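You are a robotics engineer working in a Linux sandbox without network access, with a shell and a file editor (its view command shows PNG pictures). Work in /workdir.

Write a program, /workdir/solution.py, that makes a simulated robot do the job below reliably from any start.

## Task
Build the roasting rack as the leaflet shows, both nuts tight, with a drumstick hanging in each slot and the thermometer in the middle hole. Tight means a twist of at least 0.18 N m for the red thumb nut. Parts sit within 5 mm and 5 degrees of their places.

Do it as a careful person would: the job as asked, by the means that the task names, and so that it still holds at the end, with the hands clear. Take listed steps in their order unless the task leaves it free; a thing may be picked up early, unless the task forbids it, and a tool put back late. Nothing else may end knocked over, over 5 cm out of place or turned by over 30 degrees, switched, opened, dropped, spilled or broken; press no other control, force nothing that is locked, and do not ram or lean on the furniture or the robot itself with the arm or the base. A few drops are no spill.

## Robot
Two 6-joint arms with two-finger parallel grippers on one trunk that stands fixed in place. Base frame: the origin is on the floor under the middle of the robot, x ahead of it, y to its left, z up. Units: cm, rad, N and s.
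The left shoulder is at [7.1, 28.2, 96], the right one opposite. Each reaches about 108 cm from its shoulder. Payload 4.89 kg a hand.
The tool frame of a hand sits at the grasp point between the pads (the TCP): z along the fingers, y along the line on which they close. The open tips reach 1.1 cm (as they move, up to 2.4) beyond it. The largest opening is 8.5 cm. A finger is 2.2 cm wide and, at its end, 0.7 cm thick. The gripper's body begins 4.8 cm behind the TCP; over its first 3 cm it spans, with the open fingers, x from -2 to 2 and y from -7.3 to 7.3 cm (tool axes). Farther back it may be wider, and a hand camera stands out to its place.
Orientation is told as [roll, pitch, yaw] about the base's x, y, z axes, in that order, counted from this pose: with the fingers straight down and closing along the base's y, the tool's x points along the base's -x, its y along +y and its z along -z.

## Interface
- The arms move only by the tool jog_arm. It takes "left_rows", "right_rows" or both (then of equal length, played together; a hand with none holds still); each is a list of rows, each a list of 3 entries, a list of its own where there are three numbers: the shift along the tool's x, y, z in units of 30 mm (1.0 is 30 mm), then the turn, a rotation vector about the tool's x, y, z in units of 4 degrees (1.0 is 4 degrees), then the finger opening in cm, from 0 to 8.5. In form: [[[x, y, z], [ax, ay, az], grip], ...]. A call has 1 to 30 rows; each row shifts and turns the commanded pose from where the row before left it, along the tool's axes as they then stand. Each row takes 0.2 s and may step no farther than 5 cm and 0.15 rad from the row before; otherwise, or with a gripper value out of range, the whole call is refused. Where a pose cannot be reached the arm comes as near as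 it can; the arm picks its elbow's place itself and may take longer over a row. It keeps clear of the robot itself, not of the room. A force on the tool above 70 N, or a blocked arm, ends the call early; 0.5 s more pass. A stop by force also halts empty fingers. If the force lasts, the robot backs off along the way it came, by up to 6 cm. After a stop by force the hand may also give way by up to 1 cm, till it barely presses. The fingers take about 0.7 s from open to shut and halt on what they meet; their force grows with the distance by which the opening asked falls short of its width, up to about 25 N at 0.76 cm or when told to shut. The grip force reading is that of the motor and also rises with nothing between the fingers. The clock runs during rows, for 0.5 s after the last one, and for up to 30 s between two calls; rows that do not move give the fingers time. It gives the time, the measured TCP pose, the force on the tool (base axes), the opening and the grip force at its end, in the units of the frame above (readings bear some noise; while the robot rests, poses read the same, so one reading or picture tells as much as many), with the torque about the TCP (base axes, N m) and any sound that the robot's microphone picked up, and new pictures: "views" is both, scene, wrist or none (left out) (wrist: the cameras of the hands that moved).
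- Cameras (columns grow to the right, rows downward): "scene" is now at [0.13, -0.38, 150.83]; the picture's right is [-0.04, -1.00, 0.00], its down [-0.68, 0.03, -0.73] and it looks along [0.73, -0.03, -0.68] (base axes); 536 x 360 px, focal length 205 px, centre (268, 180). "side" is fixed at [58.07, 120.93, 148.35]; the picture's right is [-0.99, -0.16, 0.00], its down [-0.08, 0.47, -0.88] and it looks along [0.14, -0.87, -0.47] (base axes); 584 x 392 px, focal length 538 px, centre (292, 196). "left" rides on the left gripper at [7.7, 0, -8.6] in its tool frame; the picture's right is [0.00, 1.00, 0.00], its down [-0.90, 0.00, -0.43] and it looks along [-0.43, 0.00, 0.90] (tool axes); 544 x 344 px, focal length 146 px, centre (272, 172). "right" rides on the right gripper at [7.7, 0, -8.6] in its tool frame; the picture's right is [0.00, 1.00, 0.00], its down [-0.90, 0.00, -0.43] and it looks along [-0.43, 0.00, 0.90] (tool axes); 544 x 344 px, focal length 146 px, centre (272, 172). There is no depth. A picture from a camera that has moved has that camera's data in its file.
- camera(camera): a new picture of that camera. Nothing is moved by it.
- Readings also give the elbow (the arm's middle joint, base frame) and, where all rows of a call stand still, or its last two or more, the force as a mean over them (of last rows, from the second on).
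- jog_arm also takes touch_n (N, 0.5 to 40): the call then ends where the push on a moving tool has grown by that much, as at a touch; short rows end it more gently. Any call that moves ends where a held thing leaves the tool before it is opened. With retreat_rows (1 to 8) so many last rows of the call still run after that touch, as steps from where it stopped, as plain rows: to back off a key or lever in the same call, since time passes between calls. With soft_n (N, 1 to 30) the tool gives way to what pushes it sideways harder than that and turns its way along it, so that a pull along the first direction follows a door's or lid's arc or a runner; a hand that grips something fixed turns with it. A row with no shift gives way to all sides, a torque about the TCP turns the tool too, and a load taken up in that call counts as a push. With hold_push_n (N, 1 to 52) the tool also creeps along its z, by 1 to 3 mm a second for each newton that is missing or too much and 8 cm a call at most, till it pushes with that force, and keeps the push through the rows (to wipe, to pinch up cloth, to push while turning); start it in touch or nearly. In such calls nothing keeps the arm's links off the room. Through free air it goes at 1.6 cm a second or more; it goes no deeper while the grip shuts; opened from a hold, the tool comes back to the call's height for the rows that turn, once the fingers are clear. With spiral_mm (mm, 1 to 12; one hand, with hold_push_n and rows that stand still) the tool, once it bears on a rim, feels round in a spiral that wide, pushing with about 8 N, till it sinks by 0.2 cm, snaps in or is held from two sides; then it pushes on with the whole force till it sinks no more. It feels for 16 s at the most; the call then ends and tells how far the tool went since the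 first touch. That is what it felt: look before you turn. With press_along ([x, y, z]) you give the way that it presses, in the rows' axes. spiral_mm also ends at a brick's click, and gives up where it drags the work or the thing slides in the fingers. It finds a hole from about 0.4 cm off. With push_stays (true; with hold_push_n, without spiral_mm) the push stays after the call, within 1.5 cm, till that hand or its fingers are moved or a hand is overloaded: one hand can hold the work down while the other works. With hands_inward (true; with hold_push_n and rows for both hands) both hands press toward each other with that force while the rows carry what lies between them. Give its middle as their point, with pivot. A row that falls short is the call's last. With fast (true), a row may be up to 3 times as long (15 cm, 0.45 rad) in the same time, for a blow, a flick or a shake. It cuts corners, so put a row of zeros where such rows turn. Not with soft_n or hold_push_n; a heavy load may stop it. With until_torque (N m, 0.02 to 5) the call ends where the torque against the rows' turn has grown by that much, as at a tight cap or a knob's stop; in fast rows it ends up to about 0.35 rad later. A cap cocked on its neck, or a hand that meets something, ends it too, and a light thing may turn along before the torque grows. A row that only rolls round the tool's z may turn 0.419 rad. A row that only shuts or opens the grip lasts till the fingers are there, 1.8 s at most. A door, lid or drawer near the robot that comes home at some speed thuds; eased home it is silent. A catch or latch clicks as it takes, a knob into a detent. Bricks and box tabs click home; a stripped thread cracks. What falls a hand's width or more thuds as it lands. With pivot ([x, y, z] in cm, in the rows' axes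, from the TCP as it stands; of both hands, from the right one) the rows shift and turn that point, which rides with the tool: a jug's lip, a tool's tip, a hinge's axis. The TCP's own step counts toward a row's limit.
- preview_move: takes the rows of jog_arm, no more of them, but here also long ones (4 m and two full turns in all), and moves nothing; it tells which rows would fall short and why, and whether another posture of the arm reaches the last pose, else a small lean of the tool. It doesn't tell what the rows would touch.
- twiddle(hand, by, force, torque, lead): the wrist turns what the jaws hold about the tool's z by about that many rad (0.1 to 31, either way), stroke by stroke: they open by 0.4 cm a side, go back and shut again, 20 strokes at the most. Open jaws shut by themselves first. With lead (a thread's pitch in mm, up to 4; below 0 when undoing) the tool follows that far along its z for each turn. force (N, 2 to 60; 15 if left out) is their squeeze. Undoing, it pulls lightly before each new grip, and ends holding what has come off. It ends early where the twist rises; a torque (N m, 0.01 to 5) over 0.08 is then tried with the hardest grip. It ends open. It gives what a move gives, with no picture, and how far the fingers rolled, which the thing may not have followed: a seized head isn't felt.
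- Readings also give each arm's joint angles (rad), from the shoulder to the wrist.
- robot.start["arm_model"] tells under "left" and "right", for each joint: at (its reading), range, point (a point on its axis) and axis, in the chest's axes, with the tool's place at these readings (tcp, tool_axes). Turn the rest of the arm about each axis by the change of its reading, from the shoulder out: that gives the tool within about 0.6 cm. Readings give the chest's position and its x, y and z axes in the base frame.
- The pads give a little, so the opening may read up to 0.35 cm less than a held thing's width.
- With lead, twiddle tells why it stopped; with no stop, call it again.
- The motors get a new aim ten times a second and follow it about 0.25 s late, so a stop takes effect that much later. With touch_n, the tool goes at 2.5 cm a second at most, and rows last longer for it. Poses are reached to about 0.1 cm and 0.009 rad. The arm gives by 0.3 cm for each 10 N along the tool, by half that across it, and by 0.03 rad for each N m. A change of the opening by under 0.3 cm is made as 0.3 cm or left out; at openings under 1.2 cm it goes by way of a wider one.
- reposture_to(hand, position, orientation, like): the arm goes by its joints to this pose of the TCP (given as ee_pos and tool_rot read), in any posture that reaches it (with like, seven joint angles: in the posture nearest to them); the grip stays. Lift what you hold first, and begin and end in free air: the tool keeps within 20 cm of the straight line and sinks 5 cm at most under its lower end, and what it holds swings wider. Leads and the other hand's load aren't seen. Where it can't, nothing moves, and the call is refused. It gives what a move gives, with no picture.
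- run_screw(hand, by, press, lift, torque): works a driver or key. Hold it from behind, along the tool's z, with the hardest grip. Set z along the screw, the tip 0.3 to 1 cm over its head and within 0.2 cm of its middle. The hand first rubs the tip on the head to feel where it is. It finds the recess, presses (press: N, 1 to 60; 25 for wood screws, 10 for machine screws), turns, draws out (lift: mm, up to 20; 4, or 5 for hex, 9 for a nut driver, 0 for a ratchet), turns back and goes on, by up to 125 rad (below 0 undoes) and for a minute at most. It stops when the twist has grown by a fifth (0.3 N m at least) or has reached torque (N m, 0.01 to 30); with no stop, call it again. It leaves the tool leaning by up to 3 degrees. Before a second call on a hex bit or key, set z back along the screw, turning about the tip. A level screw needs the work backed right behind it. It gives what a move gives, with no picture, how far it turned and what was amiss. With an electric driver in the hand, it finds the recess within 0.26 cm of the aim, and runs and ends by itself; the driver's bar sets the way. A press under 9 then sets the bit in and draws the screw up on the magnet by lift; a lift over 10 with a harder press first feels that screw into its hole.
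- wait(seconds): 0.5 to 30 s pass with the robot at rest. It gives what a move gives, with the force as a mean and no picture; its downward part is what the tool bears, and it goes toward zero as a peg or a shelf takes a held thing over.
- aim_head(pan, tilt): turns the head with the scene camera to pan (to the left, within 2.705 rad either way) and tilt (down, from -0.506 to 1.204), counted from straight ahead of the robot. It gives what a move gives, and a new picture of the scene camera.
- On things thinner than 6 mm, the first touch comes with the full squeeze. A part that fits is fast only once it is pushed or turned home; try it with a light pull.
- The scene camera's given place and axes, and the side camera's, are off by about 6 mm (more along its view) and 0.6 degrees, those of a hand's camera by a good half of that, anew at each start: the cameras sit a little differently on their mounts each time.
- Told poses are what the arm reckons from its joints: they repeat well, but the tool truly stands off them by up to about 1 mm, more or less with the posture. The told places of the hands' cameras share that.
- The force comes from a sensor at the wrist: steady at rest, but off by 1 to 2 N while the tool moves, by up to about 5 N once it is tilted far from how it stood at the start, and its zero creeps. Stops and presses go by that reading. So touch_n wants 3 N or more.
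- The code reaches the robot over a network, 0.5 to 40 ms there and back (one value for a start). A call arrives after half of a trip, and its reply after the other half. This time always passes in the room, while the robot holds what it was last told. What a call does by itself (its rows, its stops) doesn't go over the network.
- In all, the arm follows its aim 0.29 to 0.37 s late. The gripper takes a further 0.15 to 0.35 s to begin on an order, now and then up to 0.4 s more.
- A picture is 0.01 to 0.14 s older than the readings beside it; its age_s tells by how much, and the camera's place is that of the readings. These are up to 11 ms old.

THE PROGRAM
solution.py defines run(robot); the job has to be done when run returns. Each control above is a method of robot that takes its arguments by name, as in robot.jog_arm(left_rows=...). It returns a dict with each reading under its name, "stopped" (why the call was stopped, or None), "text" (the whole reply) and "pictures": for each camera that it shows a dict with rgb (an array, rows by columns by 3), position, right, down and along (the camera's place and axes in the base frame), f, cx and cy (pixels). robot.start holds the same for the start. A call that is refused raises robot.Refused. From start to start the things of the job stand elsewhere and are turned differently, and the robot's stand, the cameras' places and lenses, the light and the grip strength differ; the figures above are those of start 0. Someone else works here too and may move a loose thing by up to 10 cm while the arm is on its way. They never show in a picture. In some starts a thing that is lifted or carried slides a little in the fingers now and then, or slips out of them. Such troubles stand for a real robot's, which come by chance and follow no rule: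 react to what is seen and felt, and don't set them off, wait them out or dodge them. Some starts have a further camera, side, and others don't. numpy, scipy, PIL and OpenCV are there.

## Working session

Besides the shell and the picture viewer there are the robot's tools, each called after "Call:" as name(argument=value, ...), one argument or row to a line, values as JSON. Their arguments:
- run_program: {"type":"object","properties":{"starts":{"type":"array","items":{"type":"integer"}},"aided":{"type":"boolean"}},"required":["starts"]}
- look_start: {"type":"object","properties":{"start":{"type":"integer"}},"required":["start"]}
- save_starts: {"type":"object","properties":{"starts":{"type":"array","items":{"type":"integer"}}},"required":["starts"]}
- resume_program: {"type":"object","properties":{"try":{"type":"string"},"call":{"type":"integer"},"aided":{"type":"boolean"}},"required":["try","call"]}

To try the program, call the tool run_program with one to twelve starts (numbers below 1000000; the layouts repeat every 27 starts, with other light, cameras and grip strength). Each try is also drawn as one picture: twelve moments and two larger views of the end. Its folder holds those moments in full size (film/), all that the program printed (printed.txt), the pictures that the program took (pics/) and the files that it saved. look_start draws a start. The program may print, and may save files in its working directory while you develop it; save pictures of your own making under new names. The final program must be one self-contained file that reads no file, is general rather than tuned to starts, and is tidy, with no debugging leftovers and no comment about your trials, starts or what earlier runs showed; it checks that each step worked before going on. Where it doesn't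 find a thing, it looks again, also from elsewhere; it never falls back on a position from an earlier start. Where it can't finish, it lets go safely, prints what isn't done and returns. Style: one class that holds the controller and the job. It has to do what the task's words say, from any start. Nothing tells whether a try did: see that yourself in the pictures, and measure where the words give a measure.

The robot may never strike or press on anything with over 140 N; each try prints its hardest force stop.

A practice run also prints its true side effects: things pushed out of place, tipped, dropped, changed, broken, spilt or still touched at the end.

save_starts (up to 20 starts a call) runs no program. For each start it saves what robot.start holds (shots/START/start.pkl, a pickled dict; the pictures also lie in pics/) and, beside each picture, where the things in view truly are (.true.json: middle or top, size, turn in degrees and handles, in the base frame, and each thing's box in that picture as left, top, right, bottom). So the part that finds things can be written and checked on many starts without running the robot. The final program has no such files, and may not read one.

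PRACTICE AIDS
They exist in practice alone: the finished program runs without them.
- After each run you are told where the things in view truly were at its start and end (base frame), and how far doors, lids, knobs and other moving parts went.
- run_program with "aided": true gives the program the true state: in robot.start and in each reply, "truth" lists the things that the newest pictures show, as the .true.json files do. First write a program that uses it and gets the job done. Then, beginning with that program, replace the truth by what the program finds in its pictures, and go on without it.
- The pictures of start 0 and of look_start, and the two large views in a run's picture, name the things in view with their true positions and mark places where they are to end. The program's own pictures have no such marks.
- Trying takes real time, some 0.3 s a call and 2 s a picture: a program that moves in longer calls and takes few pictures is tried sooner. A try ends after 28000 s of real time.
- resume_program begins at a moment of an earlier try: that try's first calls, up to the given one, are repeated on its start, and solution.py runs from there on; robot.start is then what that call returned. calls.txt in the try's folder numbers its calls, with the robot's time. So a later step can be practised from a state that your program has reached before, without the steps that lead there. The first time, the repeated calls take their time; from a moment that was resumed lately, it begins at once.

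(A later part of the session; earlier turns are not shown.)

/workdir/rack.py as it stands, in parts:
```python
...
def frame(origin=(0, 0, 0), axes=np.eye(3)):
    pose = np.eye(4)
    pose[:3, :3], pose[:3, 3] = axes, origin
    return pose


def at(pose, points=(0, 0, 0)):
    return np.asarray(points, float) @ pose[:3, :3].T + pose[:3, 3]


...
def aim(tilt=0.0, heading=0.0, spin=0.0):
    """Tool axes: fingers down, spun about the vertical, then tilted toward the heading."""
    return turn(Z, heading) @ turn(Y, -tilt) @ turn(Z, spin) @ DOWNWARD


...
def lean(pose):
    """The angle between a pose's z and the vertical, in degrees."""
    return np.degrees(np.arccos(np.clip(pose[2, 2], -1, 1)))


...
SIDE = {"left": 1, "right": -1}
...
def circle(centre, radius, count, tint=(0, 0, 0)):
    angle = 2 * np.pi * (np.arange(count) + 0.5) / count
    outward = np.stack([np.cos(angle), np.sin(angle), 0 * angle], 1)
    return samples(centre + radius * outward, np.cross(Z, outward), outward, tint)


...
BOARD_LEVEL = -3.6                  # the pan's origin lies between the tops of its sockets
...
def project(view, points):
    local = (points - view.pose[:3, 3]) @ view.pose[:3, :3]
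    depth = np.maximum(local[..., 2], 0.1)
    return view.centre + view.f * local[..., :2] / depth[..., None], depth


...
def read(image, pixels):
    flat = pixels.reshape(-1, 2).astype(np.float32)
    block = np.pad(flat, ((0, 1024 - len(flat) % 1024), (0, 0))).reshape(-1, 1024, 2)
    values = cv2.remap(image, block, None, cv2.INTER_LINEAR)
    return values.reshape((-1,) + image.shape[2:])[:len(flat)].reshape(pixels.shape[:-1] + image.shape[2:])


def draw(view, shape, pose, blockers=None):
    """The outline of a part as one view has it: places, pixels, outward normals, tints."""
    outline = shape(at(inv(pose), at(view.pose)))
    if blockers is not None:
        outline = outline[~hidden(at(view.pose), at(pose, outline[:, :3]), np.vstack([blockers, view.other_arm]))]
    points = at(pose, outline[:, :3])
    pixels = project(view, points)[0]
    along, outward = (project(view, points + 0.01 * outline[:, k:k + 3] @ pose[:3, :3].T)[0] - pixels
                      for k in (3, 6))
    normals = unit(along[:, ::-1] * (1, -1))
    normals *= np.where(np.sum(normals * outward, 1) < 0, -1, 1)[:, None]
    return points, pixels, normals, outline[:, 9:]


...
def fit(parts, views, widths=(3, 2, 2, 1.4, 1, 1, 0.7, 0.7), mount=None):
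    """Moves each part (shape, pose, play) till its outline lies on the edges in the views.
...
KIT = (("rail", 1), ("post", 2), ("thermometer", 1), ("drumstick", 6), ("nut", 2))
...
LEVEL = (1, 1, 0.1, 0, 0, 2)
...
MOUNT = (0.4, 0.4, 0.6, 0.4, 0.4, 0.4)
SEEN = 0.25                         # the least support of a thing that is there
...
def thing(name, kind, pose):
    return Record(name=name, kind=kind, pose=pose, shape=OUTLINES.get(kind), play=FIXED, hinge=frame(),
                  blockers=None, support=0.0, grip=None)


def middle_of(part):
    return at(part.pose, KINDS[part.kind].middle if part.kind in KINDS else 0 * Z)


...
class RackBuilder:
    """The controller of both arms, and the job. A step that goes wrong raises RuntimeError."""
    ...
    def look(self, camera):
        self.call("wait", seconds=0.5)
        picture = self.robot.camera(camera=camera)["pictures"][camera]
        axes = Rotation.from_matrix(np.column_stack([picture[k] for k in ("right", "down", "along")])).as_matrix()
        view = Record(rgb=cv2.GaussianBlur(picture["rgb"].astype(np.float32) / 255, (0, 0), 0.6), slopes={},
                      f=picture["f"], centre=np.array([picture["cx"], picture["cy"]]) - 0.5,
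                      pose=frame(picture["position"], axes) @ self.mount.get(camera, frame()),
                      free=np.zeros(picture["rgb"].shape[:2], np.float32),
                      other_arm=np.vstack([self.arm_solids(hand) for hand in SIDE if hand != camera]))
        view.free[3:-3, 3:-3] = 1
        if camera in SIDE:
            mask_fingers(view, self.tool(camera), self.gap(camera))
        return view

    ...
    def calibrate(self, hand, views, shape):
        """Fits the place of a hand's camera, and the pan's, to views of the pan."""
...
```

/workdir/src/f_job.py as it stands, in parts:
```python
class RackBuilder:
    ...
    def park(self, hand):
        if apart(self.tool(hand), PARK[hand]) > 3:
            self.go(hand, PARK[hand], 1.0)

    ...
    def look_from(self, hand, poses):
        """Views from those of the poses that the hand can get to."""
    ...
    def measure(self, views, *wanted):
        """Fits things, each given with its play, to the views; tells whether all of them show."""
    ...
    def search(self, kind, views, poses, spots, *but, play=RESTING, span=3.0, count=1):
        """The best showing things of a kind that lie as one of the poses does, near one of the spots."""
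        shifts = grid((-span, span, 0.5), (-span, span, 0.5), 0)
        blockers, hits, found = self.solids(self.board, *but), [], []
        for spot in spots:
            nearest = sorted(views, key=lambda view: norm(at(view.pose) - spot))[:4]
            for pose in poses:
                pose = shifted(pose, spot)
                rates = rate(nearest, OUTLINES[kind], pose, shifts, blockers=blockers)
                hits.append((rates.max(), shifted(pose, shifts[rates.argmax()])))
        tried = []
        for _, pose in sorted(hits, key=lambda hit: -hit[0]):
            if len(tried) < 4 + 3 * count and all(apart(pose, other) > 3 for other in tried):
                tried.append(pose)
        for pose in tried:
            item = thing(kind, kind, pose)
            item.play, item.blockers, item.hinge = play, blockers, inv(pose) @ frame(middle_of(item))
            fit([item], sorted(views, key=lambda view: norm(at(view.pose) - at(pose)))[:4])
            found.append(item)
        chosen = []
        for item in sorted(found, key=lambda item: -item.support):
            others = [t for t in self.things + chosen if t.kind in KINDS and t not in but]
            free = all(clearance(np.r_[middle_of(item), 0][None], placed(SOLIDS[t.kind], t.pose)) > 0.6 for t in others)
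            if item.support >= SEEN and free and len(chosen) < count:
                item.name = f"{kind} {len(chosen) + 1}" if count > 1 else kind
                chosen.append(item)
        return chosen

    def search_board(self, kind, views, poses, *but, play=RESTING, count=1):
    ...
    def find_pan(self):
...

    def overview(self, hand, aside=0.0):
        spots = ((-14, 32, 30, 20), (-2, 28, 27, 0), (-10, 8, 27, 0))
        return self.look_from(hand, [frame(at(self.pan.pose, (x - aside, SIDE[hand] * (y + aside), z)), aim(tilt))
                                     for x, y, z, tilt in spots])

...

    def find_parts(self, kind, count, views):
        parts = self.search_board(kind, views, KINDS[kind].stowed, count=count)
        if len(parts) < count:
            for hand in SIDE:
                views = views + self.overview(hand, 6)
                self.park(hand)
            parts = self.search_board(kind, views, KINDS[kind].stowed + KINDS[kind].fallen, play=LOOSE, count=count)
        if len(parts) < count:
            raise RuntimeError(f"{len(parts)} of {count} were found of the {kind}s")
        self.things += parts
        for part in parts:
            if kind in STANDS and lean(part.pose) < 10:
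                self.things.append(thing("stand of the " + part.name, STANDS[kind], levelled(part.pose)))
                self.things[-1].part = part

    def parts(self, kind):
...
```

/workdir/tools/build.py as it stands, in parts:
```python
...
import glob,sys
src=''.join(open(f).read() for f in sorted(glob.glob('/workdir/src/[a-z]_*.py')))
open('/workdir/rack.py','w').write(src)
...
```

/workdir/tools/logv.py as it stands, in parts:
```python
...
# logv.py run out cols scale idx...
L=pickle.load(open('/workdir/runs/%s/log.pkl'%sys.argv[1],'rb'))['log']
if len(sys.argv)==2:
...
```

Call:
run_program(
  starts=[5,12,18,22,26,1,6,10],
  aided=true,
)

```text
start 5: the program ran to its end; ended at 118 s after 82 calls; force stops 0; side effects: none; picture: runs/021_start5/film.png
truly, at the start (base frame, cm): rack post middle [75.5, 34.5, 84.6], turned -90.0 degrees; rack post middle [75.5, 27.5, 84.6], turned -90.0 degrees; slotted rail middle [102.1, -4.0, 77.0], turned -90.0 degrees; spiced drumstick middle [92.0, 36.0, 77.9], turned -90.0 degrees; spiced drumstick middle [92.0, 29.4, 77.9], turned -90.0 degrees; spiced drumstick middle [92.0, 22.8, 77.9], turned -90.0 degrees; spiced drumstick middle [92.0, -30.8, 77.9], turned -90.0 degrees; spiced drumstick middle [92.0, -37.4, 77.9], turned -90.0 degrees; spiced drumstick middle [92.0, -44.0, 77.9], turned -90.0 degrees; oven thermometer middle [75.5, -42.5, 80.1], turned -90.0 degrees; red thumb nut middle [104.3, -33.1, 76.2], turned -124.0 degrees; red thumb nut middle [71.4, -25.1, 76.2], turned -86.0 degrees
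truly, at the end (base frame, cm): rack post middle [75.5, 34.5, 84.6], turned -90.0 degrees; rack post middle [75.5, 27.5, 84.6], turned -90.0 degrees; slotted rail middle [102.1, -4.0, 77.0], turned -90.0 degrees; spiced drumstick middle [92.0, 36.0, 77.9], turned -90.0 degrees; spiced drumstick middle [92.0, 29.4, 77.9], turned -90.0 degrees; spiced drumstick middle [92.0, 22.8, 77.9], turned -90.0 degrees; spiced drumstick middle [92.0, -30.8, 77.9], turned -90.0 degrees; spiced drumstick middle [92.0, -37.4, 77.9], turned -90.0 degrees; spiced drumstick middle [92.0, -44.0, 77.9], turned -90.0 degrees; oven thermometer middle [75.5, -42.5, 80.1], turned -90.0 degrees; red thumb nut middle [104.3, -33.1, 76.2], turned -124.0 degrees; red thumb nut middle [71.4, -25.1, 76.2], turned -86.0 degrees
real 101 s, robot 118 s, views 27

start 12: the program ran to its end; ended at 118 s after 82 calls; force stops 0; side effects: none; picture: runs/021_start12/film.png
truly, at the start (base frame, cm): rack post middle [70.5, 44.5, 84.6], turned -90.0 degrees; rack post middle [70.5, 37.5, 84.6], turned -90.0 degrees; slotted rail middle [97.0, 6.0, 77.0], turned -90.0 degrees; spiced drumstick middle [87.0, 46.0, 77.9], turned -90.0 degrees; spiced drumstick middle [87.0, 39.4, 77.9], turned -90.0 degrees; spiced drumstick middle [87.0, 32.8, 77.9], turned -90.0 degrees; spiced drumstick middle [87.0, -20.8, 77.9], turned -90.0 degrees; spiced drumstick middle [87.0, -27.4, 77.9], turned -90.0 degrees; spiced drumstick middle [87.0, -34.0, 77.9], turned -90.0 degrees; oven thermometer middle [70.5, -32.5, 80.1], turned -90.0 degrees; red thumb nut middle [68.5, 10.8, 76.2], turned -9.0 degrees; red thumb nut middle [65.4, -33.1, 76.2], turned 104.0 degrees
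truly, at the end (base frame, cm): rack post middle [70.5, 44.5, 84.6], turned -90.0 degrees; rack post middle [70.5, 37.5, 84.6], turned -90.0 degrees; slotted rail middle [97.0, 6.0, 77.0], turned -90.0 degrees; spiced drumstick middle [87.0, 46.0, 77.9], turned -90.0 degrees; spiced drumstick middle [87.0, 39.4, 77.9], turned -90.0 degrees; spiced drumstick middle [87.0, 32.8, 77.9], turned -90.0 degrees; spiced drumstick middle [87.0, -20.8, 77.9], turned -90.0 degrees; spiced drumstick middle [87.0, -27.4, 77.9], turned -90.0 degrees; spiced drumstick middle [87.0, -34.0, 77.9], turned -90.0 degrees; oven thermometer middle [70.5, -32.5, 80.1], turned -90.0 degrees; red thumb nut middle [68.5, 10.8, 76.2], turned -9.0 degrees; red thumb nut middle [65.4, -33.1, 76.2], turned 104.0 degrees
real 102 s, robot 118 s, views 27

start 18: the program ran to its end; ended at 118 s after 82 calls; force stops 0; side effects: none; picture: runs/021_start18/film.png
truly, at the start (base frame, cm): rack post middle [70.5, 39.5, 84.6], turned -90.0 degrees; rack post middle [70.5, 32.5, 84.6], turned -90.0 degrees; slotted rail middle [97.0, 1.0, 77.0], turned -90.0 degrees; spiced drumstick middle [87.0, 41.0, 77.9], turned -90.0 degrees; spiced drumstick middle [87.0, 34.4, 77.9], turned -90.0 degrees; spiced drumstick middle [87.0, 27.8, 77.9], turned -90.0 degrees; spiced drumstick middle [87.0, -25.8, 77.9], turned -90.0 degrees; spiced drumstick middle [87.0, -32.4, 77.9], turned -90.0 degrees; spiced drumstick middle [87.0, -39.0, 77.9], turned -90.0 degrees; oven thermometer middle [70.5, -37.5, 80.1], turned -90.0 degrees; red thumb nut middle [70.9, -30.4, 76.2], turned 34.0 degrees; red thumb nut middle [63.5, -35.8, 75.2], turned -103.0 degrees; ribbed meat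 tray middle [87.0, -32.4, 76.3], turned -90.0 degrees
truly, at the end (base frame, cm): rack post middle [70.5, 39.5, 84.6], turned -90.0 degrees; rack post middle [70.5, 32.5, 84.6], turned -90.0 degrees; slotted rail middle [97.0, 1.0, 77.0], turned -90.0 degrees; spiced drumstick middle [87.0, 41.0, 77.9], turned -90.0 degrees; spiced drumstick middle [87.0, 34.4, 77.9], turned -90.0 degrees; spiced drumstick middle [87.0, 27.8, 77.9], turned -90.0 degrees; spiced drumstick middle [87.0, -25.8, 77.9], turned -90.0 degrees; spiced drumstick middle [87.0, -32.4, 77.9], turned -90.0 degrees; spiced drumstick middle [87.0, -39.0, 77.9], turned -90.0 degrees; oven thermometer middle [70.5, -37.5, 80.1], turned -90.0 degrees; red thumb nut middle [70.9, -30.4, 76.2], turned 34.0 degrees; red thumb nut middle [63.5, -35.8, 75.2], turned -103.0 degrees
real 101 s, robot 118 s, views 27

start 22: the program ran to its end; ended at 117 s after 82 calls; force stops 0; side effects: none; picture: runs/021_start22/film.png
truly, at the start (base frame, cm): rack post middle [70.5, 49.5, 84.6], turned -90.0 degrees; rack post middle [70.5, 42.5, 84.6], turned -90.0 degrees; slotted rail middle [97.0, 11.0, 77.0], turned -90.0 degrees; spiced drumstick middle [87.0, 51.0, 77.9], turned -90.0 degrees; spiced drumstick middle [87.0, 44.4, 77.9], turned -90.0 degrees; spiced drumstick middle [87.0, 37.8, 77.9], turned -90.0 degrees; spiced drumstick middle [87.0, -15.8, 77.9], turned -90.0 degrees; spiced drumstick middle [87.0, -22.4, 77.9], turned -90.0 degrees; spiced drumstick middle [87.0, -29.0, 77.9], turned -90.0 degrees; oven thermometer middle [70.5, -27.5, 80.1], turned -90.0 degrees; red thumb nut middle [63.2, 0.7, 75.2], turned 92.0 degrees; red thumb nut middle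 [73.1, -7.3, 76.2], turned 137.0 degrees; ribbed meat tray middle [87.0, -22.4, 76.3], turned -90.0 degrees
truly, at the end (base frame, cm): rack post middle [70.5, 49.5, 84.6], turned -90.0 degrees; rack post middle [70.5, 42.5, 84.6], turned -90.0 degrees; slotted rail middle [97.0, 11.0, 77.0], turned -90.0 degrees; spiced drumstick middle [87.0, 51.0, 77.9], turned -90.0 degrees; spiced drumstick middle [87.0, 44.4, 77.9], turned -90.0 degrees; spiced drumstick middle [87.0, 37.8, 77.9], turned -90.0 degrees; spiced drumstick middle [87.0, -15.8, 77.9], turned -90.0 degrees; spiced drumstick middle [87.0, -22.4, 77.9], turned -90.0 degrees; spiced drumstick middle [87.0, -29.0, 77.9], turned -90.0 degrees; oven thermometer middle [70.5, -27.5, 80.1], turned -90.0 degrees; red thumb nut middle [63.2, 0.7, 75.2], turned 92.0 degrees; red thumb nut middle [73.1, -7.3, 76.2], turned 137.0 degrees
real 100 s, robot 117 s, views 27

start 26: the program ran to its end; ended at 112 s after 76 calls; force stops 0; side effects: none; picture: runs/021_start26/film.png
truly, at the start (base frame, cm): rack post middle [75.5, 49.5, 84.6], turned -90.0 degrees; rack post middle [75.5, 42.5, 84.6], turned -90.0 degrees; slotted rail middle [102.0, 11.0, 77.0], turned -90.0 degrees; spiced drumstick middle [92.0, 51.0, 77.9], turned -90.0 degrees; spiced drumstick middle [92.0, 44.4, 77.9], turned -90.0 degrees; spiced drumstick middle [92.0, 37.8, 77.9], turned -90.0 degrees; spiced drumstick middle [92.0, -15.8, 77.9], turned -90.0 degrees; spiced drumstick middle [92.0, -22.4, 77.9], turned -90.0 degrees; spiced drumstick middle [92.0, -29.0, 77.9], turned -90.0 degrees; oven thermometer middle [75.5, -27.5, 80.1], turned -90.0 degrees; red thumb nut middle [77.5,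 13.6, 76.2], turned -112.0 degrees; red thumb nut middle [72.1, 12.7, 76.2], turned 110.0 degrees; ribbed meat tray middle [92.0, 44.4, 76.3], turned -90.0 degrees; white prep board middle [88.0, 11.0, 78.4], turned -90.0 degrees
truly, at the end (base frame, cm): rack post middle [75.5, 49.5, 84.6], turned -90.0 degrees; rack post middle [75.5, 42.5, 84.6], turned -90.0 degrees; slotted rail middle [102.0, 11.0, 77.0], turned -90.0 degrees; spiced drumstick middle [92.0, 51.0, 77.9], turned -90.0 degrees; spiced drumstick middle [92.0, 44.4, 77.9], turned -90.0 degrees; spiced drumstick middle [92.0, 37.8, 77.9], turned -90.0 degrees; spiced drumstick middle [92.0, -15.8, 77.9], turned -90.0 degrees; spiced drumstick middle [92.0, -22.4, 77.9], turned -90.0 degrees; spiced drumstick middle [92.0, -29.0, 77.9], turned -90.0 degrees; oven thermometer middle [75.5, -27.5, 80.1], turned -90.0 degrees; red thumb nut middle [77.5, 13.6, 76.2], turned -112.0 degrees; red thumb nut middle [72.1, 12.7, 76.2], turned 110.0 degrees
real 96 s, robot 112 s, views 25

start 1: the program ran to its end; ended at 121 s after 82 calls; force stops 0; side effects: none; picture: runs/021_start1/film.png
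truly, at the start (base frame, cm): rack post middle [75.5, 39.5, 84.6], turned -90.0 degrees; rack post middle [75.5, 32.5, 84.6], turned -90.0 degrees; slotted rail middle [102.0, 1.0, 77.0], turned -90.0 degrees; spiced drumstick middle [92.0, 41.0, 77.9], turned -90.0 degrees; spiced drumstick middle [92.0, 34.4, 77.9], turned -90.0 degrees; spiced drumstick middle [92.0, 27.8, 77.9], turned -90.0 degrees; spiced drumstick middle [92.0, -25.8, 77.9], turned -90.0 degrees; spiced drumstick middle [92.0, -32.4, 77.9], turned -90.0 degrees; spiced drumstick middle [92.0, -39.0, 77.9], turned -90.0 degrees; oven thermometer middle [75.5, -37.5, 80.1], turned -90.0 degrees; red thumb nut middle [69.9, -7.6, 76.2], turned -59.0 degrees; red thumb nut middle [72.1, -32.4, 76.2], turned 166.0 degrees
truly, at the end (base frame, cm): rack post middle [75.5, 39.5, 84.6], turned -90.0 degrees; rack post middle [75.5, 32.5, 84.6], turned -90.0 degrees; slotted rail middle [102.0, 1.0, 77.0], turned -90.0 degrees; spiced drumstick middle [92.0, 41.0, 77.9], turned -90.0 degrees; spiced drumstick middle [92.0, 34.4, 77.9], turned -90.0 degrees; spiced drumstick middle [92.0, 27.8, 77.9], turned -90.0 degrees; spiced drumstick middle [92.0, -25.8, 77.9], turned -90.0 degrees; spiced drumstick middle [92.0, -32.4, 77.9], turned -90.0 degrees; spiced drumstick middle [92.0, -39.0, 77.9], turned -90.0 degrees; oven thermometer middle [75.5, -37.5, 80.1], turned -90.0 degrees; red thumb nut middle [69.9, -7.6, 76.2], turned -59.0 degrees; red thumb nut middle [72.1, -32.4, 76.2], turned 166.0 degrees
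real 102 s, robot 120 s, views 27

start 6: the program ran to its end; ended at 117 s after 82 calls; force stops 0; side effects: none; picture: runs/021_start6/film.png
truly, at the start (base frame, cm): rack post middle [70.5, 49.5, 84.6], turned -90.0 degrees; rack post middle [70.5, 42.5, 84.6], turned -90.0 degrees; slotted rail middle [97.0, 11.0, 77.0], turned -90.0 degrees; spiced drumstick middle [87.0, 51.0, 77.9], turned -90.0 degrees; spiced drumstick middle [87.0, 44.4, 77.9], turned -90.0 degrees; spiced drumstick middle [87.0, 37.8, 77.9], turned -90.0 degrees; spiced drumstick middle [87.0, -15.8, 77.9], turned -90.0 degrees; spiced drumstick middle [87.0, -22.4, 77.9], turned -90.0 degrees; spiced drumstick middle [87.0, -29.0, 77.9], turned -90.0 degrees; oven thermometer middle [70.5, -27.5, 80.1], turned -90.0 degrees; red thumb nut middle [72.9, 2.6, 76.2], turned -148.0 degrees; red thumb nut middle [99.2, -12.8, 76.2], turned -171.0 degrees
truly, at the end (base frame, cm): rack post middle [70.5, 49.5, 84.6], turned -90.0 degrees; rack post middle [70.5, 42.5, 84.6], turned -90.0 degrees; slotted rail middle [97.0, 11.0, 77.0], turned -90.0 degrees; spiced drumstick middle [87.0, 51.0, 77.9], turned -90.0 degrees; spiced drumstick middle [87.0, 44.4, 77.9], turned -90.0 degrees; spiced drumstick middle [87.0, 37.8, 77.9], turned -90.0 degrees; spiced drumstick middle [87.0, -15.8, 77.9], turned -90.0 degrees; spiced drumstick middle [87.0, -22.4, 77.9], turned -90.0 degrees; spiced drumstick middle [87.0, -29.0, 77.9], turned -90.0 degrees; oven thermometer middle [70.5, -27.5, 80.1], turned -90.0 degrees; red thumb nut middle [72.9, 2.6, 76.2], turned -148.0 degrees; red thumb nut middle [99.2, -12.8, 76.2], turned -171.0 degrees
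real 100 s, robot 117 s, views 27

start 10: the program ran to its end; ended at 116 s after 82 calls; force stops 0; side effects: none; picture: runs/021_start10/film.png
truly, at the start (base frame, cm): rack post middle [70.5, 34.5, 84.6], turned -90.0 degrees; rack post middle [70.5, 27.5, 84.6], turned -90.0 degrees; slotted rail middle [97.0, -4.0, 77.0], turned -90.0 degrees; spiced drumstick middle [87.0, 36.0, 77.9], turned -90.0 degrees; spiced drumstick middle [87.0, 29.4, 77.9], turned -90.0 degrees; spiced drumstick middle [87.0, 22.8, 77.9], turned -90.0 degrees; spiced drumstick middle [87.0, -30.8, 77.9], turned -90.0 degrees; spiced drumstick middle [87.0, -37.4, 77.9], turned -90.0 degrees; spiced drumstick middle [87.0, -44.0, 77.9], turned -90.0 degrees; oven thermometer middle [70.5, -42.5, 80.1], turned -90.0 degrees; red thumb nut middle [71.6, -17.9, 76.2], turned 178.0 degrees; red thumb nut middle [72.7, -47.3, 76.2], turned 89.0 degrees; ribbed meat tray middle [87.0, -37.4, 76.3], turned -90.0 degrees; white prep board middle [83.0, -4.0, 78.4], turned -90.0 degrees; drip pan middle [84.5, -4.0, 77.2], turned -90.0 degrees
truly, at the end (base frame, cm): rack post middle [70.5, 34.5, 84.6], turned -90.0 degrees; rack post middle [70.5, 27.5, 84.6], turned -90.0 degrees; slotted rail middle [97.0, -4.0, 77.0], turned -90.0 degrees; spiced drumstick middle [87.0, 36.0, 77.9], turned -90.0 degrees; spiced drumstick middle [87.0, 29.4, 77.9], turned -90.0 degrees; spiced drumstick middle [87.0, 22.8, 77.9], turned -90.0 degrees; spiced drumstick middle [87.0, -30.8, 77.9], turned -90.0 degrees; spiced drumstick middle [87.0, -37.4, 77.9], turned -90.0 degrees; spiced drumstick middle [87.0, -44.0, 77.9], turned -90.0 degrees; oven thermometer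 middle [70.5, -42.5, 80.1], turned -90.0 degrees; red thumb nut middle [71.6, -17.9, 76.2], turned 178.0 degrees; red thumb nut middle [72.7, -47.3, 76.2], turned 89.0 degrees
real 103 s, robot 116 s, views 27
```

```bash
cd /workdir; for d in runs/021*; do echo $d; cat $d/dev.txt | tr '\n' '|' | tr -s ' '; echo; done
```

```text
runs/021_start1
 0.0 #0 find_pan| 7.7 -> pan sup 0.61 at [89.43 0.68 76.8 ] lean 0.0| 35.1 left 6| 59.9 left 6| 90.5 right 6| 115.4 right 6|
runs/021_start10
 0.0 #0 find_pan| 7.6 -> pan sup 0.71 at [84.26 -4.05 77.45] lean 0.0| 33.0 left 6| 57.8 left 6| 86.1 right 6| 111.0 right 6|
runs/021_start12
 0.0 #0 find_pan| 7.4 -> pan sup 0.69 at [84.67 5.78 77.46] lean 0.0| 34.5 left 6| 59.5 left 6| 88.1 right 6| 113.1 right 6|
runs/021_start18
 0.0 #0 find_pan| 7.3 -> pan sup 0.64 at [84.62 1.02 77.14] lean 0.0| 33.2 left 6| 58.4 left 6| 87.0 right 6| 112.3 right 6|
runs/021_start22
 0.0 #0 find_pan| 7.0 -> pan sup 0.63 at [84.68 10.86 77.33] lean 0.0| 32.4 left 6| 57.4 left 6| 86.3 right 6| 111.3 right 6|
runs/021_start26
 0.0 #0 find_pan| 7.6 -> pan sup 0.64 at [90.01 10.93 76.83] lean 0.0| 33.1 left 6| 58.0 left 6| 86.9 right 6| 106.7 right 4|
runs/021_start5
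 0.0 #0 find_pan| 7.5 -> pan sup 0.63 at [88.93 -4.44 78.24] lean 0.0| 34.7 left 6| 59.5 left 6| 88.1 right 6| 112.7 right 6|
runs/021_start6
 0.0 #0 find_pan| 6.6 -> pan sup 0.56 at [85.25 10.99 76.72] lean 0.0| 33.5 left 6| 58.2 left 6| 86.9 right 6| 111.8 right 6|
```

```bash
cd /workdir; cat > tools/off.py <<'E'
"offline replay helpers; exec after building"
import sys,glob,pickle,time,numpy as np,cv2
from PIL import Image
for _f in sorted(glob.glob('/workdir/src/[a-z]_*.py')): exec(compile(open(_f).read(),_f,'exec'))
np.set_printoptions(precision=2,suppress=True,linewidth=170)
def load(d): return pickle.load(open('/workdir/runs/%s/log.pkl'%d,'rb'))
def mk(v,told=False):
    raw=cv2.imdecode(v['png'],1); t=v['told']
    pose=frame(t['position'],Rotation.from_matrix(np.column_stack([t[k] for k in('right','down','along')])).as_matrix()) if told else v['pose'].copy()
    return Record(raw=raw,rgb=cv2.GaussianBlur(raw.astype(np.float32)/255,(0,0),.6),slopes={},f=v['f'],centre=v['centre'],pose=pose,
        free=np.unpackbits(v['free'])[:np.prod(v['shape'])].reshape(v['shape']).astype(np.float32),other_arm=v['other_arm'],v=v,camera=v['camera'],tag=v.get('tag'))
def unsnap(s,pose=None):
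    t=thing(s['name'],s['kind'],s['pose'].copy() if pose is None else pose.copy()); t.play,t.hinge,t.blockers,t.support=s['play'],s['hinge'],s['blockers'],s['support']
    if s['shape'] in globals(): t.shape=globals()[s['shape']]
    return t
def rv(T): return np.r_[T[:3,3],np.degrees(Rotation.from_matrix(T[:3,:3]).as_rotvec())]
def overlay(v,parts,s=4,box=None,pad=12,dots=True):
    px=[draw(v,p.shape,p.pose,p.blockers)[1] for p in parts]; a=np.vstack(px+[project(v,np.array([middle_of(p) for p in parts]))[0]]) if px else None
    H,W=v.raw.shape[:2]
    l,t,r,b=box or (int(np.clip(a[:,0].min()-pad,0,W-20)),int(np.clip(a[:,1].min()-pad,0,H-20)),int(np.clip(a[:,0].max()+pad,20,W)),int(np.clip(a[:,1].max()+pad,20,H)))
    if s>20: s=min(10,s/max(r-l,b-t))
    im=cv2.resize(v.raw[t:b,l:r],None,fx=s,fy=s,interpolation=cv2.INTER_CUBIC)
    for a in px*dots:
        for q,f in zip(a,read(v.free,a)):
            cv2.circle(im,tuple(np.round(np.clip((q-(l,t)+.5)*s-.5,-9999,9999)).astype(int).tolist()),1 if s>1.5 else 0,(0,255,0) if f>.9 else (255,0,255),-1)
    return im
def save(path,ims,cols=1):
    rows=[]
    for k in range(0,len(ims),cols):
        r=ims[k:k+cols]; h=max(i.shape[0] for i in r)
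        rows.append(np.hstack([np.pad(i,((0,h-i.shape[0]),(0,2),(0,0))) for i in r]))
    w=max(i.shape[1] for i in rows)
    Image.fromarray(np.vstack([np.pad(i,((0,2),(0,w-i.shape[1]),(0,0))) for i in rows])).save(path)
TRUE={'post':'post','rail':'rail','nut':'nut','drumstick':'drum','thermometer':'thermo','pan':'pan','tray':'tray'}
def centre_of(t):
    return at(t.pose,{'post':(0,0,8.8),'rail':(-.12,0,-.2),'nut':(0,0,.8),'thermometer':(0,0,-2.75),'pan':(.27,0,-1.8),'tray':(0,0,.95)}.get(t.kind,(0,0,0)))
def err(t,truth):
    c=centre_of(t); T=[u for u in truth if t.kind in TRUE and TRUE[t.kind] in u['name']]
    return c-min(T,key=lambda u:norm(u['centre']-c))['centre'] if T else np.full(3,np.nan)
def plane(v,T,ar,br,s,g=1):
    u=np.arange(ar[0],ar[1],np.sign(ar[1]-ar[0])/s); w=np.arange(br[0],br[1],np.sign(br[1]-br[0])/s)
    P=at(T,np.stack([*np.meshgrid(u,w),np.zeros((len(w),len(u)))],-1)); px=project(v,P)[0].astype(np.float32)
    im=cv2.remap(v.raw,px,None,cv2.INTER_CUBIC).copy()
    if g:
        for k in np.arange(np.ceil(min(ar)/g)*g,max(ar),g):
            x=min(int(round(abs(k-ar[0])*s)),im.shape[1]-1); im[::6,x]=(0,255,0); cv2.putText(im,'%g'%k,(x+1,10),0,.35,(255,255,0))
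        for k in np.arange(np.ceil(min(br)/g)*g,max(br),g):
            y=min(int(round(abs(k-br[0])*s)),im.shape[0]-1); im[y,::6]=(0,255,0); cv2.putText(im,'%g'%k,(1,y-1),0,.35,(255,255,0))
    return im
def job():
    return RackBuilder(Record(start={},Refused=KeyError))
E
cat > /tmp/t.py <<'E'
exec(open('/workdir/tools/off.py').read())
M={}
for s in (1,5,6,10,12,18,22,26):
    L=load('021_start%d'%s); truth=[u for v in L['views'] for u in v['truth']]
    for hand in SIDE:
        j=job(); j.pan=unsnap(L['log'][0]['after'][0])
        V=[mk(v,True) for v in L['views'] if v['camera']==hand and v.get('tag')]
        H=[v for v in V if v.tag=='high']
        j.calibrate(hand,H,pan_outline); a=err(j.pan,truth)
        j.calibrate(hand,H,sockets_outline); b=err(j.pan,truth); m=j.mount[hand]
        for v in V:
            if v.tag=='low': v.pose=v.pose@m
        j.calibrate(hand,V,sockets_outline); c=err(j.pan,truth)
        print(s,hand[0],a,b,c,rv(j.mount[hand]),rv(inv(m)@j.mount[hand])); M[s,hand]=j.mount[hand]
pickle.dump(M,open('/tmp/M21.pkl','wb'))
E
python /tmp/t.py
```

```text
1 l [-0.1  -0.22  0.07] [-0.11 -0.17  0.02] [-0.14 -0.13 -0.03] [ 0.    0.19  0.43 -0.55 -0.11 -0.36] [ 0.03  0.08  0.08  0.18 -0.04  0.08]
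1 r [ 0.12  0.21 -0.03] [ 0.04  0.08 -0.18] [ 0.08  0.04 -0.06] [ 0.33  0.28 -0.17  0.15  0.03 -0.24] [ 0.02 -0.06 -0.07 -0.14 -0.04  0.13]
5 l [-0.    0.01  0.15] [-0.01  0.04 -0.02] [-0.05  0.06 -0.06] [-0.25  0.09 -0.65 -0.17 -0.1  -0.  ] [-0.01  0.04  0.05  0.08 -0.    0.07]
5 r [0.11 0.09 0.19] [ 0.09  0.08 -0.03] [ 0.07  0.07 -0.03] [-0.3  -0.29  0.55 -0.27  0.05 -0.02] [ 0.01 -0.03 -0.02 -0.05 -0.   -0.02]
6 l [ 0.01 -0.01  0.17] [0.02 0.05 0.05] [ 0.    0.06 -0.01] [-0.16  0.03  0.04 -0.23 -0.12 -0.02] [ 0.01  0.1   0.07  0.22 -0.03  0.05]
6 r [-0.01 -0.07  0.08] [-0.03 -0.12 -0.04] [-0.04 -0.12 -0.11] [ 0.23 -0.31 -0.53  0.13 -0.14 -0.15] [ 0.02  0.07  0.06  0.15  0.   -0.02]
10 l [ 0.07 -0.01  0.04] [ 0.04  0.07 -0.1 ] [ 0.02  0.07 -0.01] [-0.09 -0.1   0.61 -0.35  0.03 -0.03] [-0.01  0.12 -0.05  0.16 -0.   -0.03]
10 r [-0.04  0.15  0.12] [-0.07  0.09  0.02] [-0.05  0.03 -0.02] [-0.1   0.33  0.51 -0.03 -0.13 -0.14] [ 0.01 -0.02  0.08  0.01 -0.01  0.02]
12 l [ 0.01 -0.03  0.02] [ 0.02  0.02 -0.06] [-0.02  0.02 -0.12] [ 0.23  0.07 -0.12 -0.05  0.31  0.3 ] [ 0.02  0.16  0.06  0.27 -0.04  0.1 ]
12 r [0.03 0.   0.2 ] [-0.01 -0.06  0.06] [-0.01 -0.07 -0.01] [-0.19  0.06 -0.23  0.21 -0.    0.11] [ 0.01  0.03  0.07  0.07 -0.   -0.04]
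18 l [-0.09  0.01  0.08] [-0.09  0.09 -0.05] [-0.1   0.07 -0.04] [ 0.06 -0.17  0.17 -0.18  0.13 -0.06] [-0.01  0.16  0.01  0.26 -0.01  0.01]
18 r [0.05 0.11 0.17] [0.02 0.03 0.05] [0.03 0.   0.04] [-0.02  0.06  0.47  0.08 -0.25  0.13] [-0.01  0.06  0.04  0.11  0.01 -0.  ]
22 l [ 0.04 -0.11  0.19] [ 0.02 -0.1   0.01] [-0.02 -0.07 -0.01] [-0.24 -0.17  0.16 -0.05  0.3   0.21] [ 0.03  0.1   0.03  0.17 -0.05  0.11]
22 r [ 0.01  0.17 -0.  ] [-0.02  0.09 -0.19] [-0.03  0.06 -0.06] [-0.23 -0.23  0.05 -0.19  0.08 -0.02] [-0.02  0.08 -0.09  0.07  0.02  0.04]
26 l [ 0.02 -0.01  0.15] [-0.01  0.03 -0.06] [-0.03  0.03 -0.04] [ 0.08 -0.25  0.35 -0.27 -0.3  -0.04] [-0.02  0.03 -0.02  0.04  0.01  0.02]
26 r [-0.01  0.07  0.18] [-0.01  0.04  0.01] [-0.01  0.02 -0.04] [-0.09  0.03 -0.14 -0.09  0.28  0.05] [ 0.02  0.02  0.07  0.07 -0.01 -0.01]
```

```bash
cd /workdir; python - <<'E'
p='src/f_job.py'; s=open(p).read()
a=s.index('    def overview('); b=s.index('    def find_parts(')
s=s[:a]+'''    def overview(self, hand, back=0.0):
        """Views of one half of the board from above, with the camera turned all ways."""
        side = SIDE[hand]
        spots = ((-14, 34, 24, 20, 0), (-2, 30, 21, 0, 0), (-8, 24, 21, 0, -90),
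                 (-10, 8, 21, 0, 0), (-8, 14, 21, 0, 90), (0, 20, 22, 30, 150))
        views = self.look_from(hand, [frame(at(self.pan.pose, (x - back, side * y, z)), aim(tilt, 0, side * spin))
                                      for x, y, z, tilt, spin in spots])
        self.park(hand)
        return views

    def calibrate(self, hand, views):
        """Fits the place of a hand's camera, and the pan's, to views of the pan."""
        self.pan.play = (1, 1, 1, 0, 0, 2)
        for self.pan.shape in (pan_outline, sockets_outline):
            self.mount[hand] = self.mount[hand] @ fit([self.pan], views, (4, 4, 3, 3, 2, 2, 1.4, 1, 1, 0.7, 0.7), MOUNT)
        if self.pan.support < SEEN:
            raise RuntimeError(f"the {hand} camera does not see the pan's sockets")

    def take_stock(self):
        """Finds the whole kit, and where the hands' cameras truly sit."""
        self.find_pan()
        views = []
        for hand in SIDE:
            own = self.overview(hand)
            self.calibrate(hand, own)
            views += own
        self.find_kit(views)

    def find_kit(self, views):
        self.measure(views, (self.pan, (1, 1, 1, 0, 0, 2)))
        level = self.pan.pose @ frame(BOARD_LEVEL * Z)
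        boards = self.search("board", views, [frame(axes=level[:3, :3])], [at(level)], play=LEVEL, span=8)
        if not boards:
            raise RuntimeError("the board was not found")
        self.board = boards[0]
        self.things += [self.board, self.pan]
        self.things += self.search_board("tray", views, [frame()], play=LEVEL, count=2)
        for kind, count in KIT:
            self.find_parts(kind, count, views)

'''+s[b:]
s=s.replace('''            for hand in SIDE:
                views = views + self.overview(hand, 6)
                self.park(hand)
''','''            views = views + self.overview("left", 6) + self.overview("right", 6)
''').replace('''                self.things[-1].part = part
''','')
s=s.replace("        chosen = []\n        for item in sorted(found","        self.found=found\n        chosen = []\n        for item in sorted(found")
open(p,'w').write(s)
E
cat > /tmp/t.py <<'E'
exec(open('/workdir/tools/off.py').read())
import sys
for s in map(int,sys.argv[1:]):
    L=load('021_start%d'%s); truth=[u for v in L['views'] for u in v['truth']]
    j=job(); j.pan=unsnap(L['log'][0]['after'][0]); A=[]
    for hand in SIDE:
        H=[mk(v,True) for v in L['views'] if v['camera']==hand and v.get('tag')=='high']; j.calibrate(hand,H); A+=H
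    S=j.search
    def search(kind,*a,**k):
        t=time.time(); r=S(kind,*a,**k); E=np.array([err(x,truth) for x in r])
        rest=[x for x in j.found if all(x is not y for y in r) and not norm(err(x,truth))<1.5]
        print(s,kind,'%.0fs'%(time.time()-t),'sup',np.array([x.support for x in r]),'maxerr',np.abs(E).max(0) if len(r) else '','lean',np.round([lean(x.pose) for x in r]),'false',[(round(x.support,2),centre_of(x).round(0).tolist()) for x in sorted(rest,key=lambda x:-x.support)[:1]])
        return r
    j.search=search; j.overview=lambda *a:[]
    try: j.find_kit(A)
    except RuntimeError as e: print(e)
    pickle.dump([(t.name,t.kind,t.pose) for t in j.things],open('/tmp/things%d.pkl'%s,'wb'))
E
(python /tmp/t.py 5 18 > /tmp/o1 &  python /tmp/t.py 22 26 > /tmp/o2; wait); cat /tmp/o1 /tmp/o2
```

```text
5 board 0s sup [0.56] maxerr [nan nan nan] lean [0.] false []
5 tray 2s sup [0.79 0.73] maxerr [0.13 0.07 0.03] lean [0. 0.] false [(np.float64(0.5), [92.0, 26.0, 76.0])]
5 rail 7s sup [0.59] maxerr [0.12 0.09 0.05] lean [2.] false [(np.float64(0.43), [102.0, 7.0, 77.0])]
5 post 3s sup [0.34 0.32] maxerr [37.3  28.78  0.54] lean [1. 5.] false [(np.float64(0.3), [81.0, 10.0, 84.0])]
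5 thermometer 2s sup [0.46] maxerr [0.53 0.16 0.01] lean [5.] false [(np.float64(0.33), [87.0, 23.0, 80.0])]
5 drumstick 3s sup [0.69 0.69 0.66 0.64 0.62 0.61] maxerr [0.13 0.11 0.07] lean [88. 88. 88. 89. 89. 89.] false [(np.float64(0.32), [87.0, 30.0, 78.0])]
5 nut 3s sup [0.47] maxerr [0.1  0.05 0.18] lean [3.] false [(np.float64(0.22), [94.0, 30.0, 75.0])]
5 nut 5s sup [0.51] maxerr [0.02 0.18 0.12] lean [19.] false [(np.float64(0.6), [90.0, 29.0, 78.0])]
1 of 2 were found of the nuts
18 board 0s sup [0.53] maxerr [nan nan nan] lean [0.] false []
18 tray 2s sup [0.74 0.73] maxerr [0.21 0.13 0.09] lean [0. 0.] false [(np.float64(0.48), [87.0, 31.0, 76.0])]
18 rail 7s sup [0.44] maxerr [0.12 0.09 0.09] lean [1.] false [(np.float64(0.36), [97.0, 18.0, 77.0])]
18 post 3s sup [0.41 0.3 ] maxerr [0.22 0.18 0.11] lean [0. 2.] false [(np.float64(0.27), [105.0, 4.0, 84.0])]
18 thermometer 2s sup [0.38] maxerr [0.41 0.37 0.14] lean [7.] false [(np.float64(0.28), [88.0, 40.0, 80.0])]
18 drumstick 3s sup [0.6  0.59 0.59 0.58 0.57 0.55] maxerr [0.23 0.11 0.2 ] lean [88. 89. 88. 89. 89. 89.] false [(np.float64(0.28), [81.0, 41.0, 78.0])]
18 nut 3s sup [0.44 0.28] maxerr [18.64 71.92  0.97] lean [ 6. 90.] false [(np.float64(0.42), [85.0, -31.0, 76.0])]
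22 board 0s sup [0.56] maxerr [nan nan nan] lean [0.] false []
22 tray 2s sup [0.76 0.73] maxerr [0.09 0.06 0.23] lean [0. 0.] false [(np.float64(0.49), [87.0, -19.0, 76.0])]
22 rail 6s sup [0.55] maxerr [0.08 0.03 0.03] lean [1.] false [(np.float64(0.42), [97.0, 22.0, 77.0])]
22 post 3s sup [0.52 0.43] maxerr [0.04 0.09 0.2 ] lean [1. 1.] false [(np.float64(0.27), [84.0, 43.0, 84.0])]
22 thermometer 2s sup [0.31] maxerr [17.64 77.48  0.26] lean [3.] false [(np.float64(0.29), [82.0, 38.0, 79.0])]
22 drumstick 3s sup [0.7  0.69 0.67 0.57 0.55 0.54] maxerr [0.13 0.15 0.15] lean [88. 89. 88. 89. 90. 88.] false [(np.float64(0.32), [82.0, 44.0, 78.0])]
22 nut 3s sup [0.61 0.58] maxerr [26.2  43.56  0.13] lean [90. 90.] false [(np.float64(0.53), [89.0, 38.0, 75.0])]
26 board 0s sup [0.57] maxerr [nan nan nan] lean [0.] false []
26 tray 2s sup [0.76 0.74] maxerr [0.09 0.05 0.05] lean [0. 0.] false [(np.float64(0.48), [92.0, -19.0, 76.0])]
26 rail 6s sup [0.54] maxerr [0.09 0.   0.04] lean [1.] false [(np.float64(0.4), [102.0, 22.0, 77.0])]
26 post 3s sup [0.52 0.39] maxerr [0.02 0.16 0.1 ] lean [0. 1.] false [(np.float64(0.35), [112.0, 17.0, 84.0])]
26 thermometer 2s sup [0.44] maxerr [0.21 0.56 0.03] lean [5.] false [(np.float64(0.31), [94.0, -28.0, 80.0])]
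26 drumstick 3s sup [0.62 0.61 0.6  0.59 0.59 0.58] maxerr [0.14 0.05 0.26] lean [89. 88. 88. 90. 89. 88.] false [(np.float64(0.26), [86.0, 51.0, 78.0])]
26 nut 3s sup [0.48 0.47] maxerr [0.03 0.01 0.39] lean [5. 4.] false [(np.float64(0.43), [90.0, 44.0, 76.0])]
```

```bash
cd /workdir; cat > /tmp/t2.py <<'E'
exec(open('/workdir/tools/off.py').read())
M=pickle.load(open('/tmp/M21.pkl','rb'))
ims=[]
for s,kind,c in ((5,'post',(75.5,34.5,75.8)),(5,'post',(75.5,27.5,75.8)),(22,'thermometer',(70.5,-27.5,82.9)),(5,'nut',(104.3,-33.1,75.4)),(22,'nut',(63.2,.7,74.4)),(18,'nut',(63.5,-35.8,74.4))):
    L=load('021_start%d'%s); V=[mk(v,True) for v in L['views'] if v.get('tag')=='high']
    for v in V: v.pose=v.pose@M[s,v.camera]
    V=sorted(V,key=lambda v:norm(at(v.pose)-c))[:6]
    t=thing(kind,kind,frame(c))
    for v in V:
        q=project(v,middle_of(t))[0]; r=45 if kind=='post' else 22; q=np.clip(q,r,np.array([544,344])-r).astype(int)
        ims.append(overlay(v,[t],180,(q[0]-r,q[1]-r,q[0]+r,q[1]+r),dots=kind!='nut'))
save('v/a.png',ims,6)
E
python /tmp/t2.py
```

```text
(no output)
```

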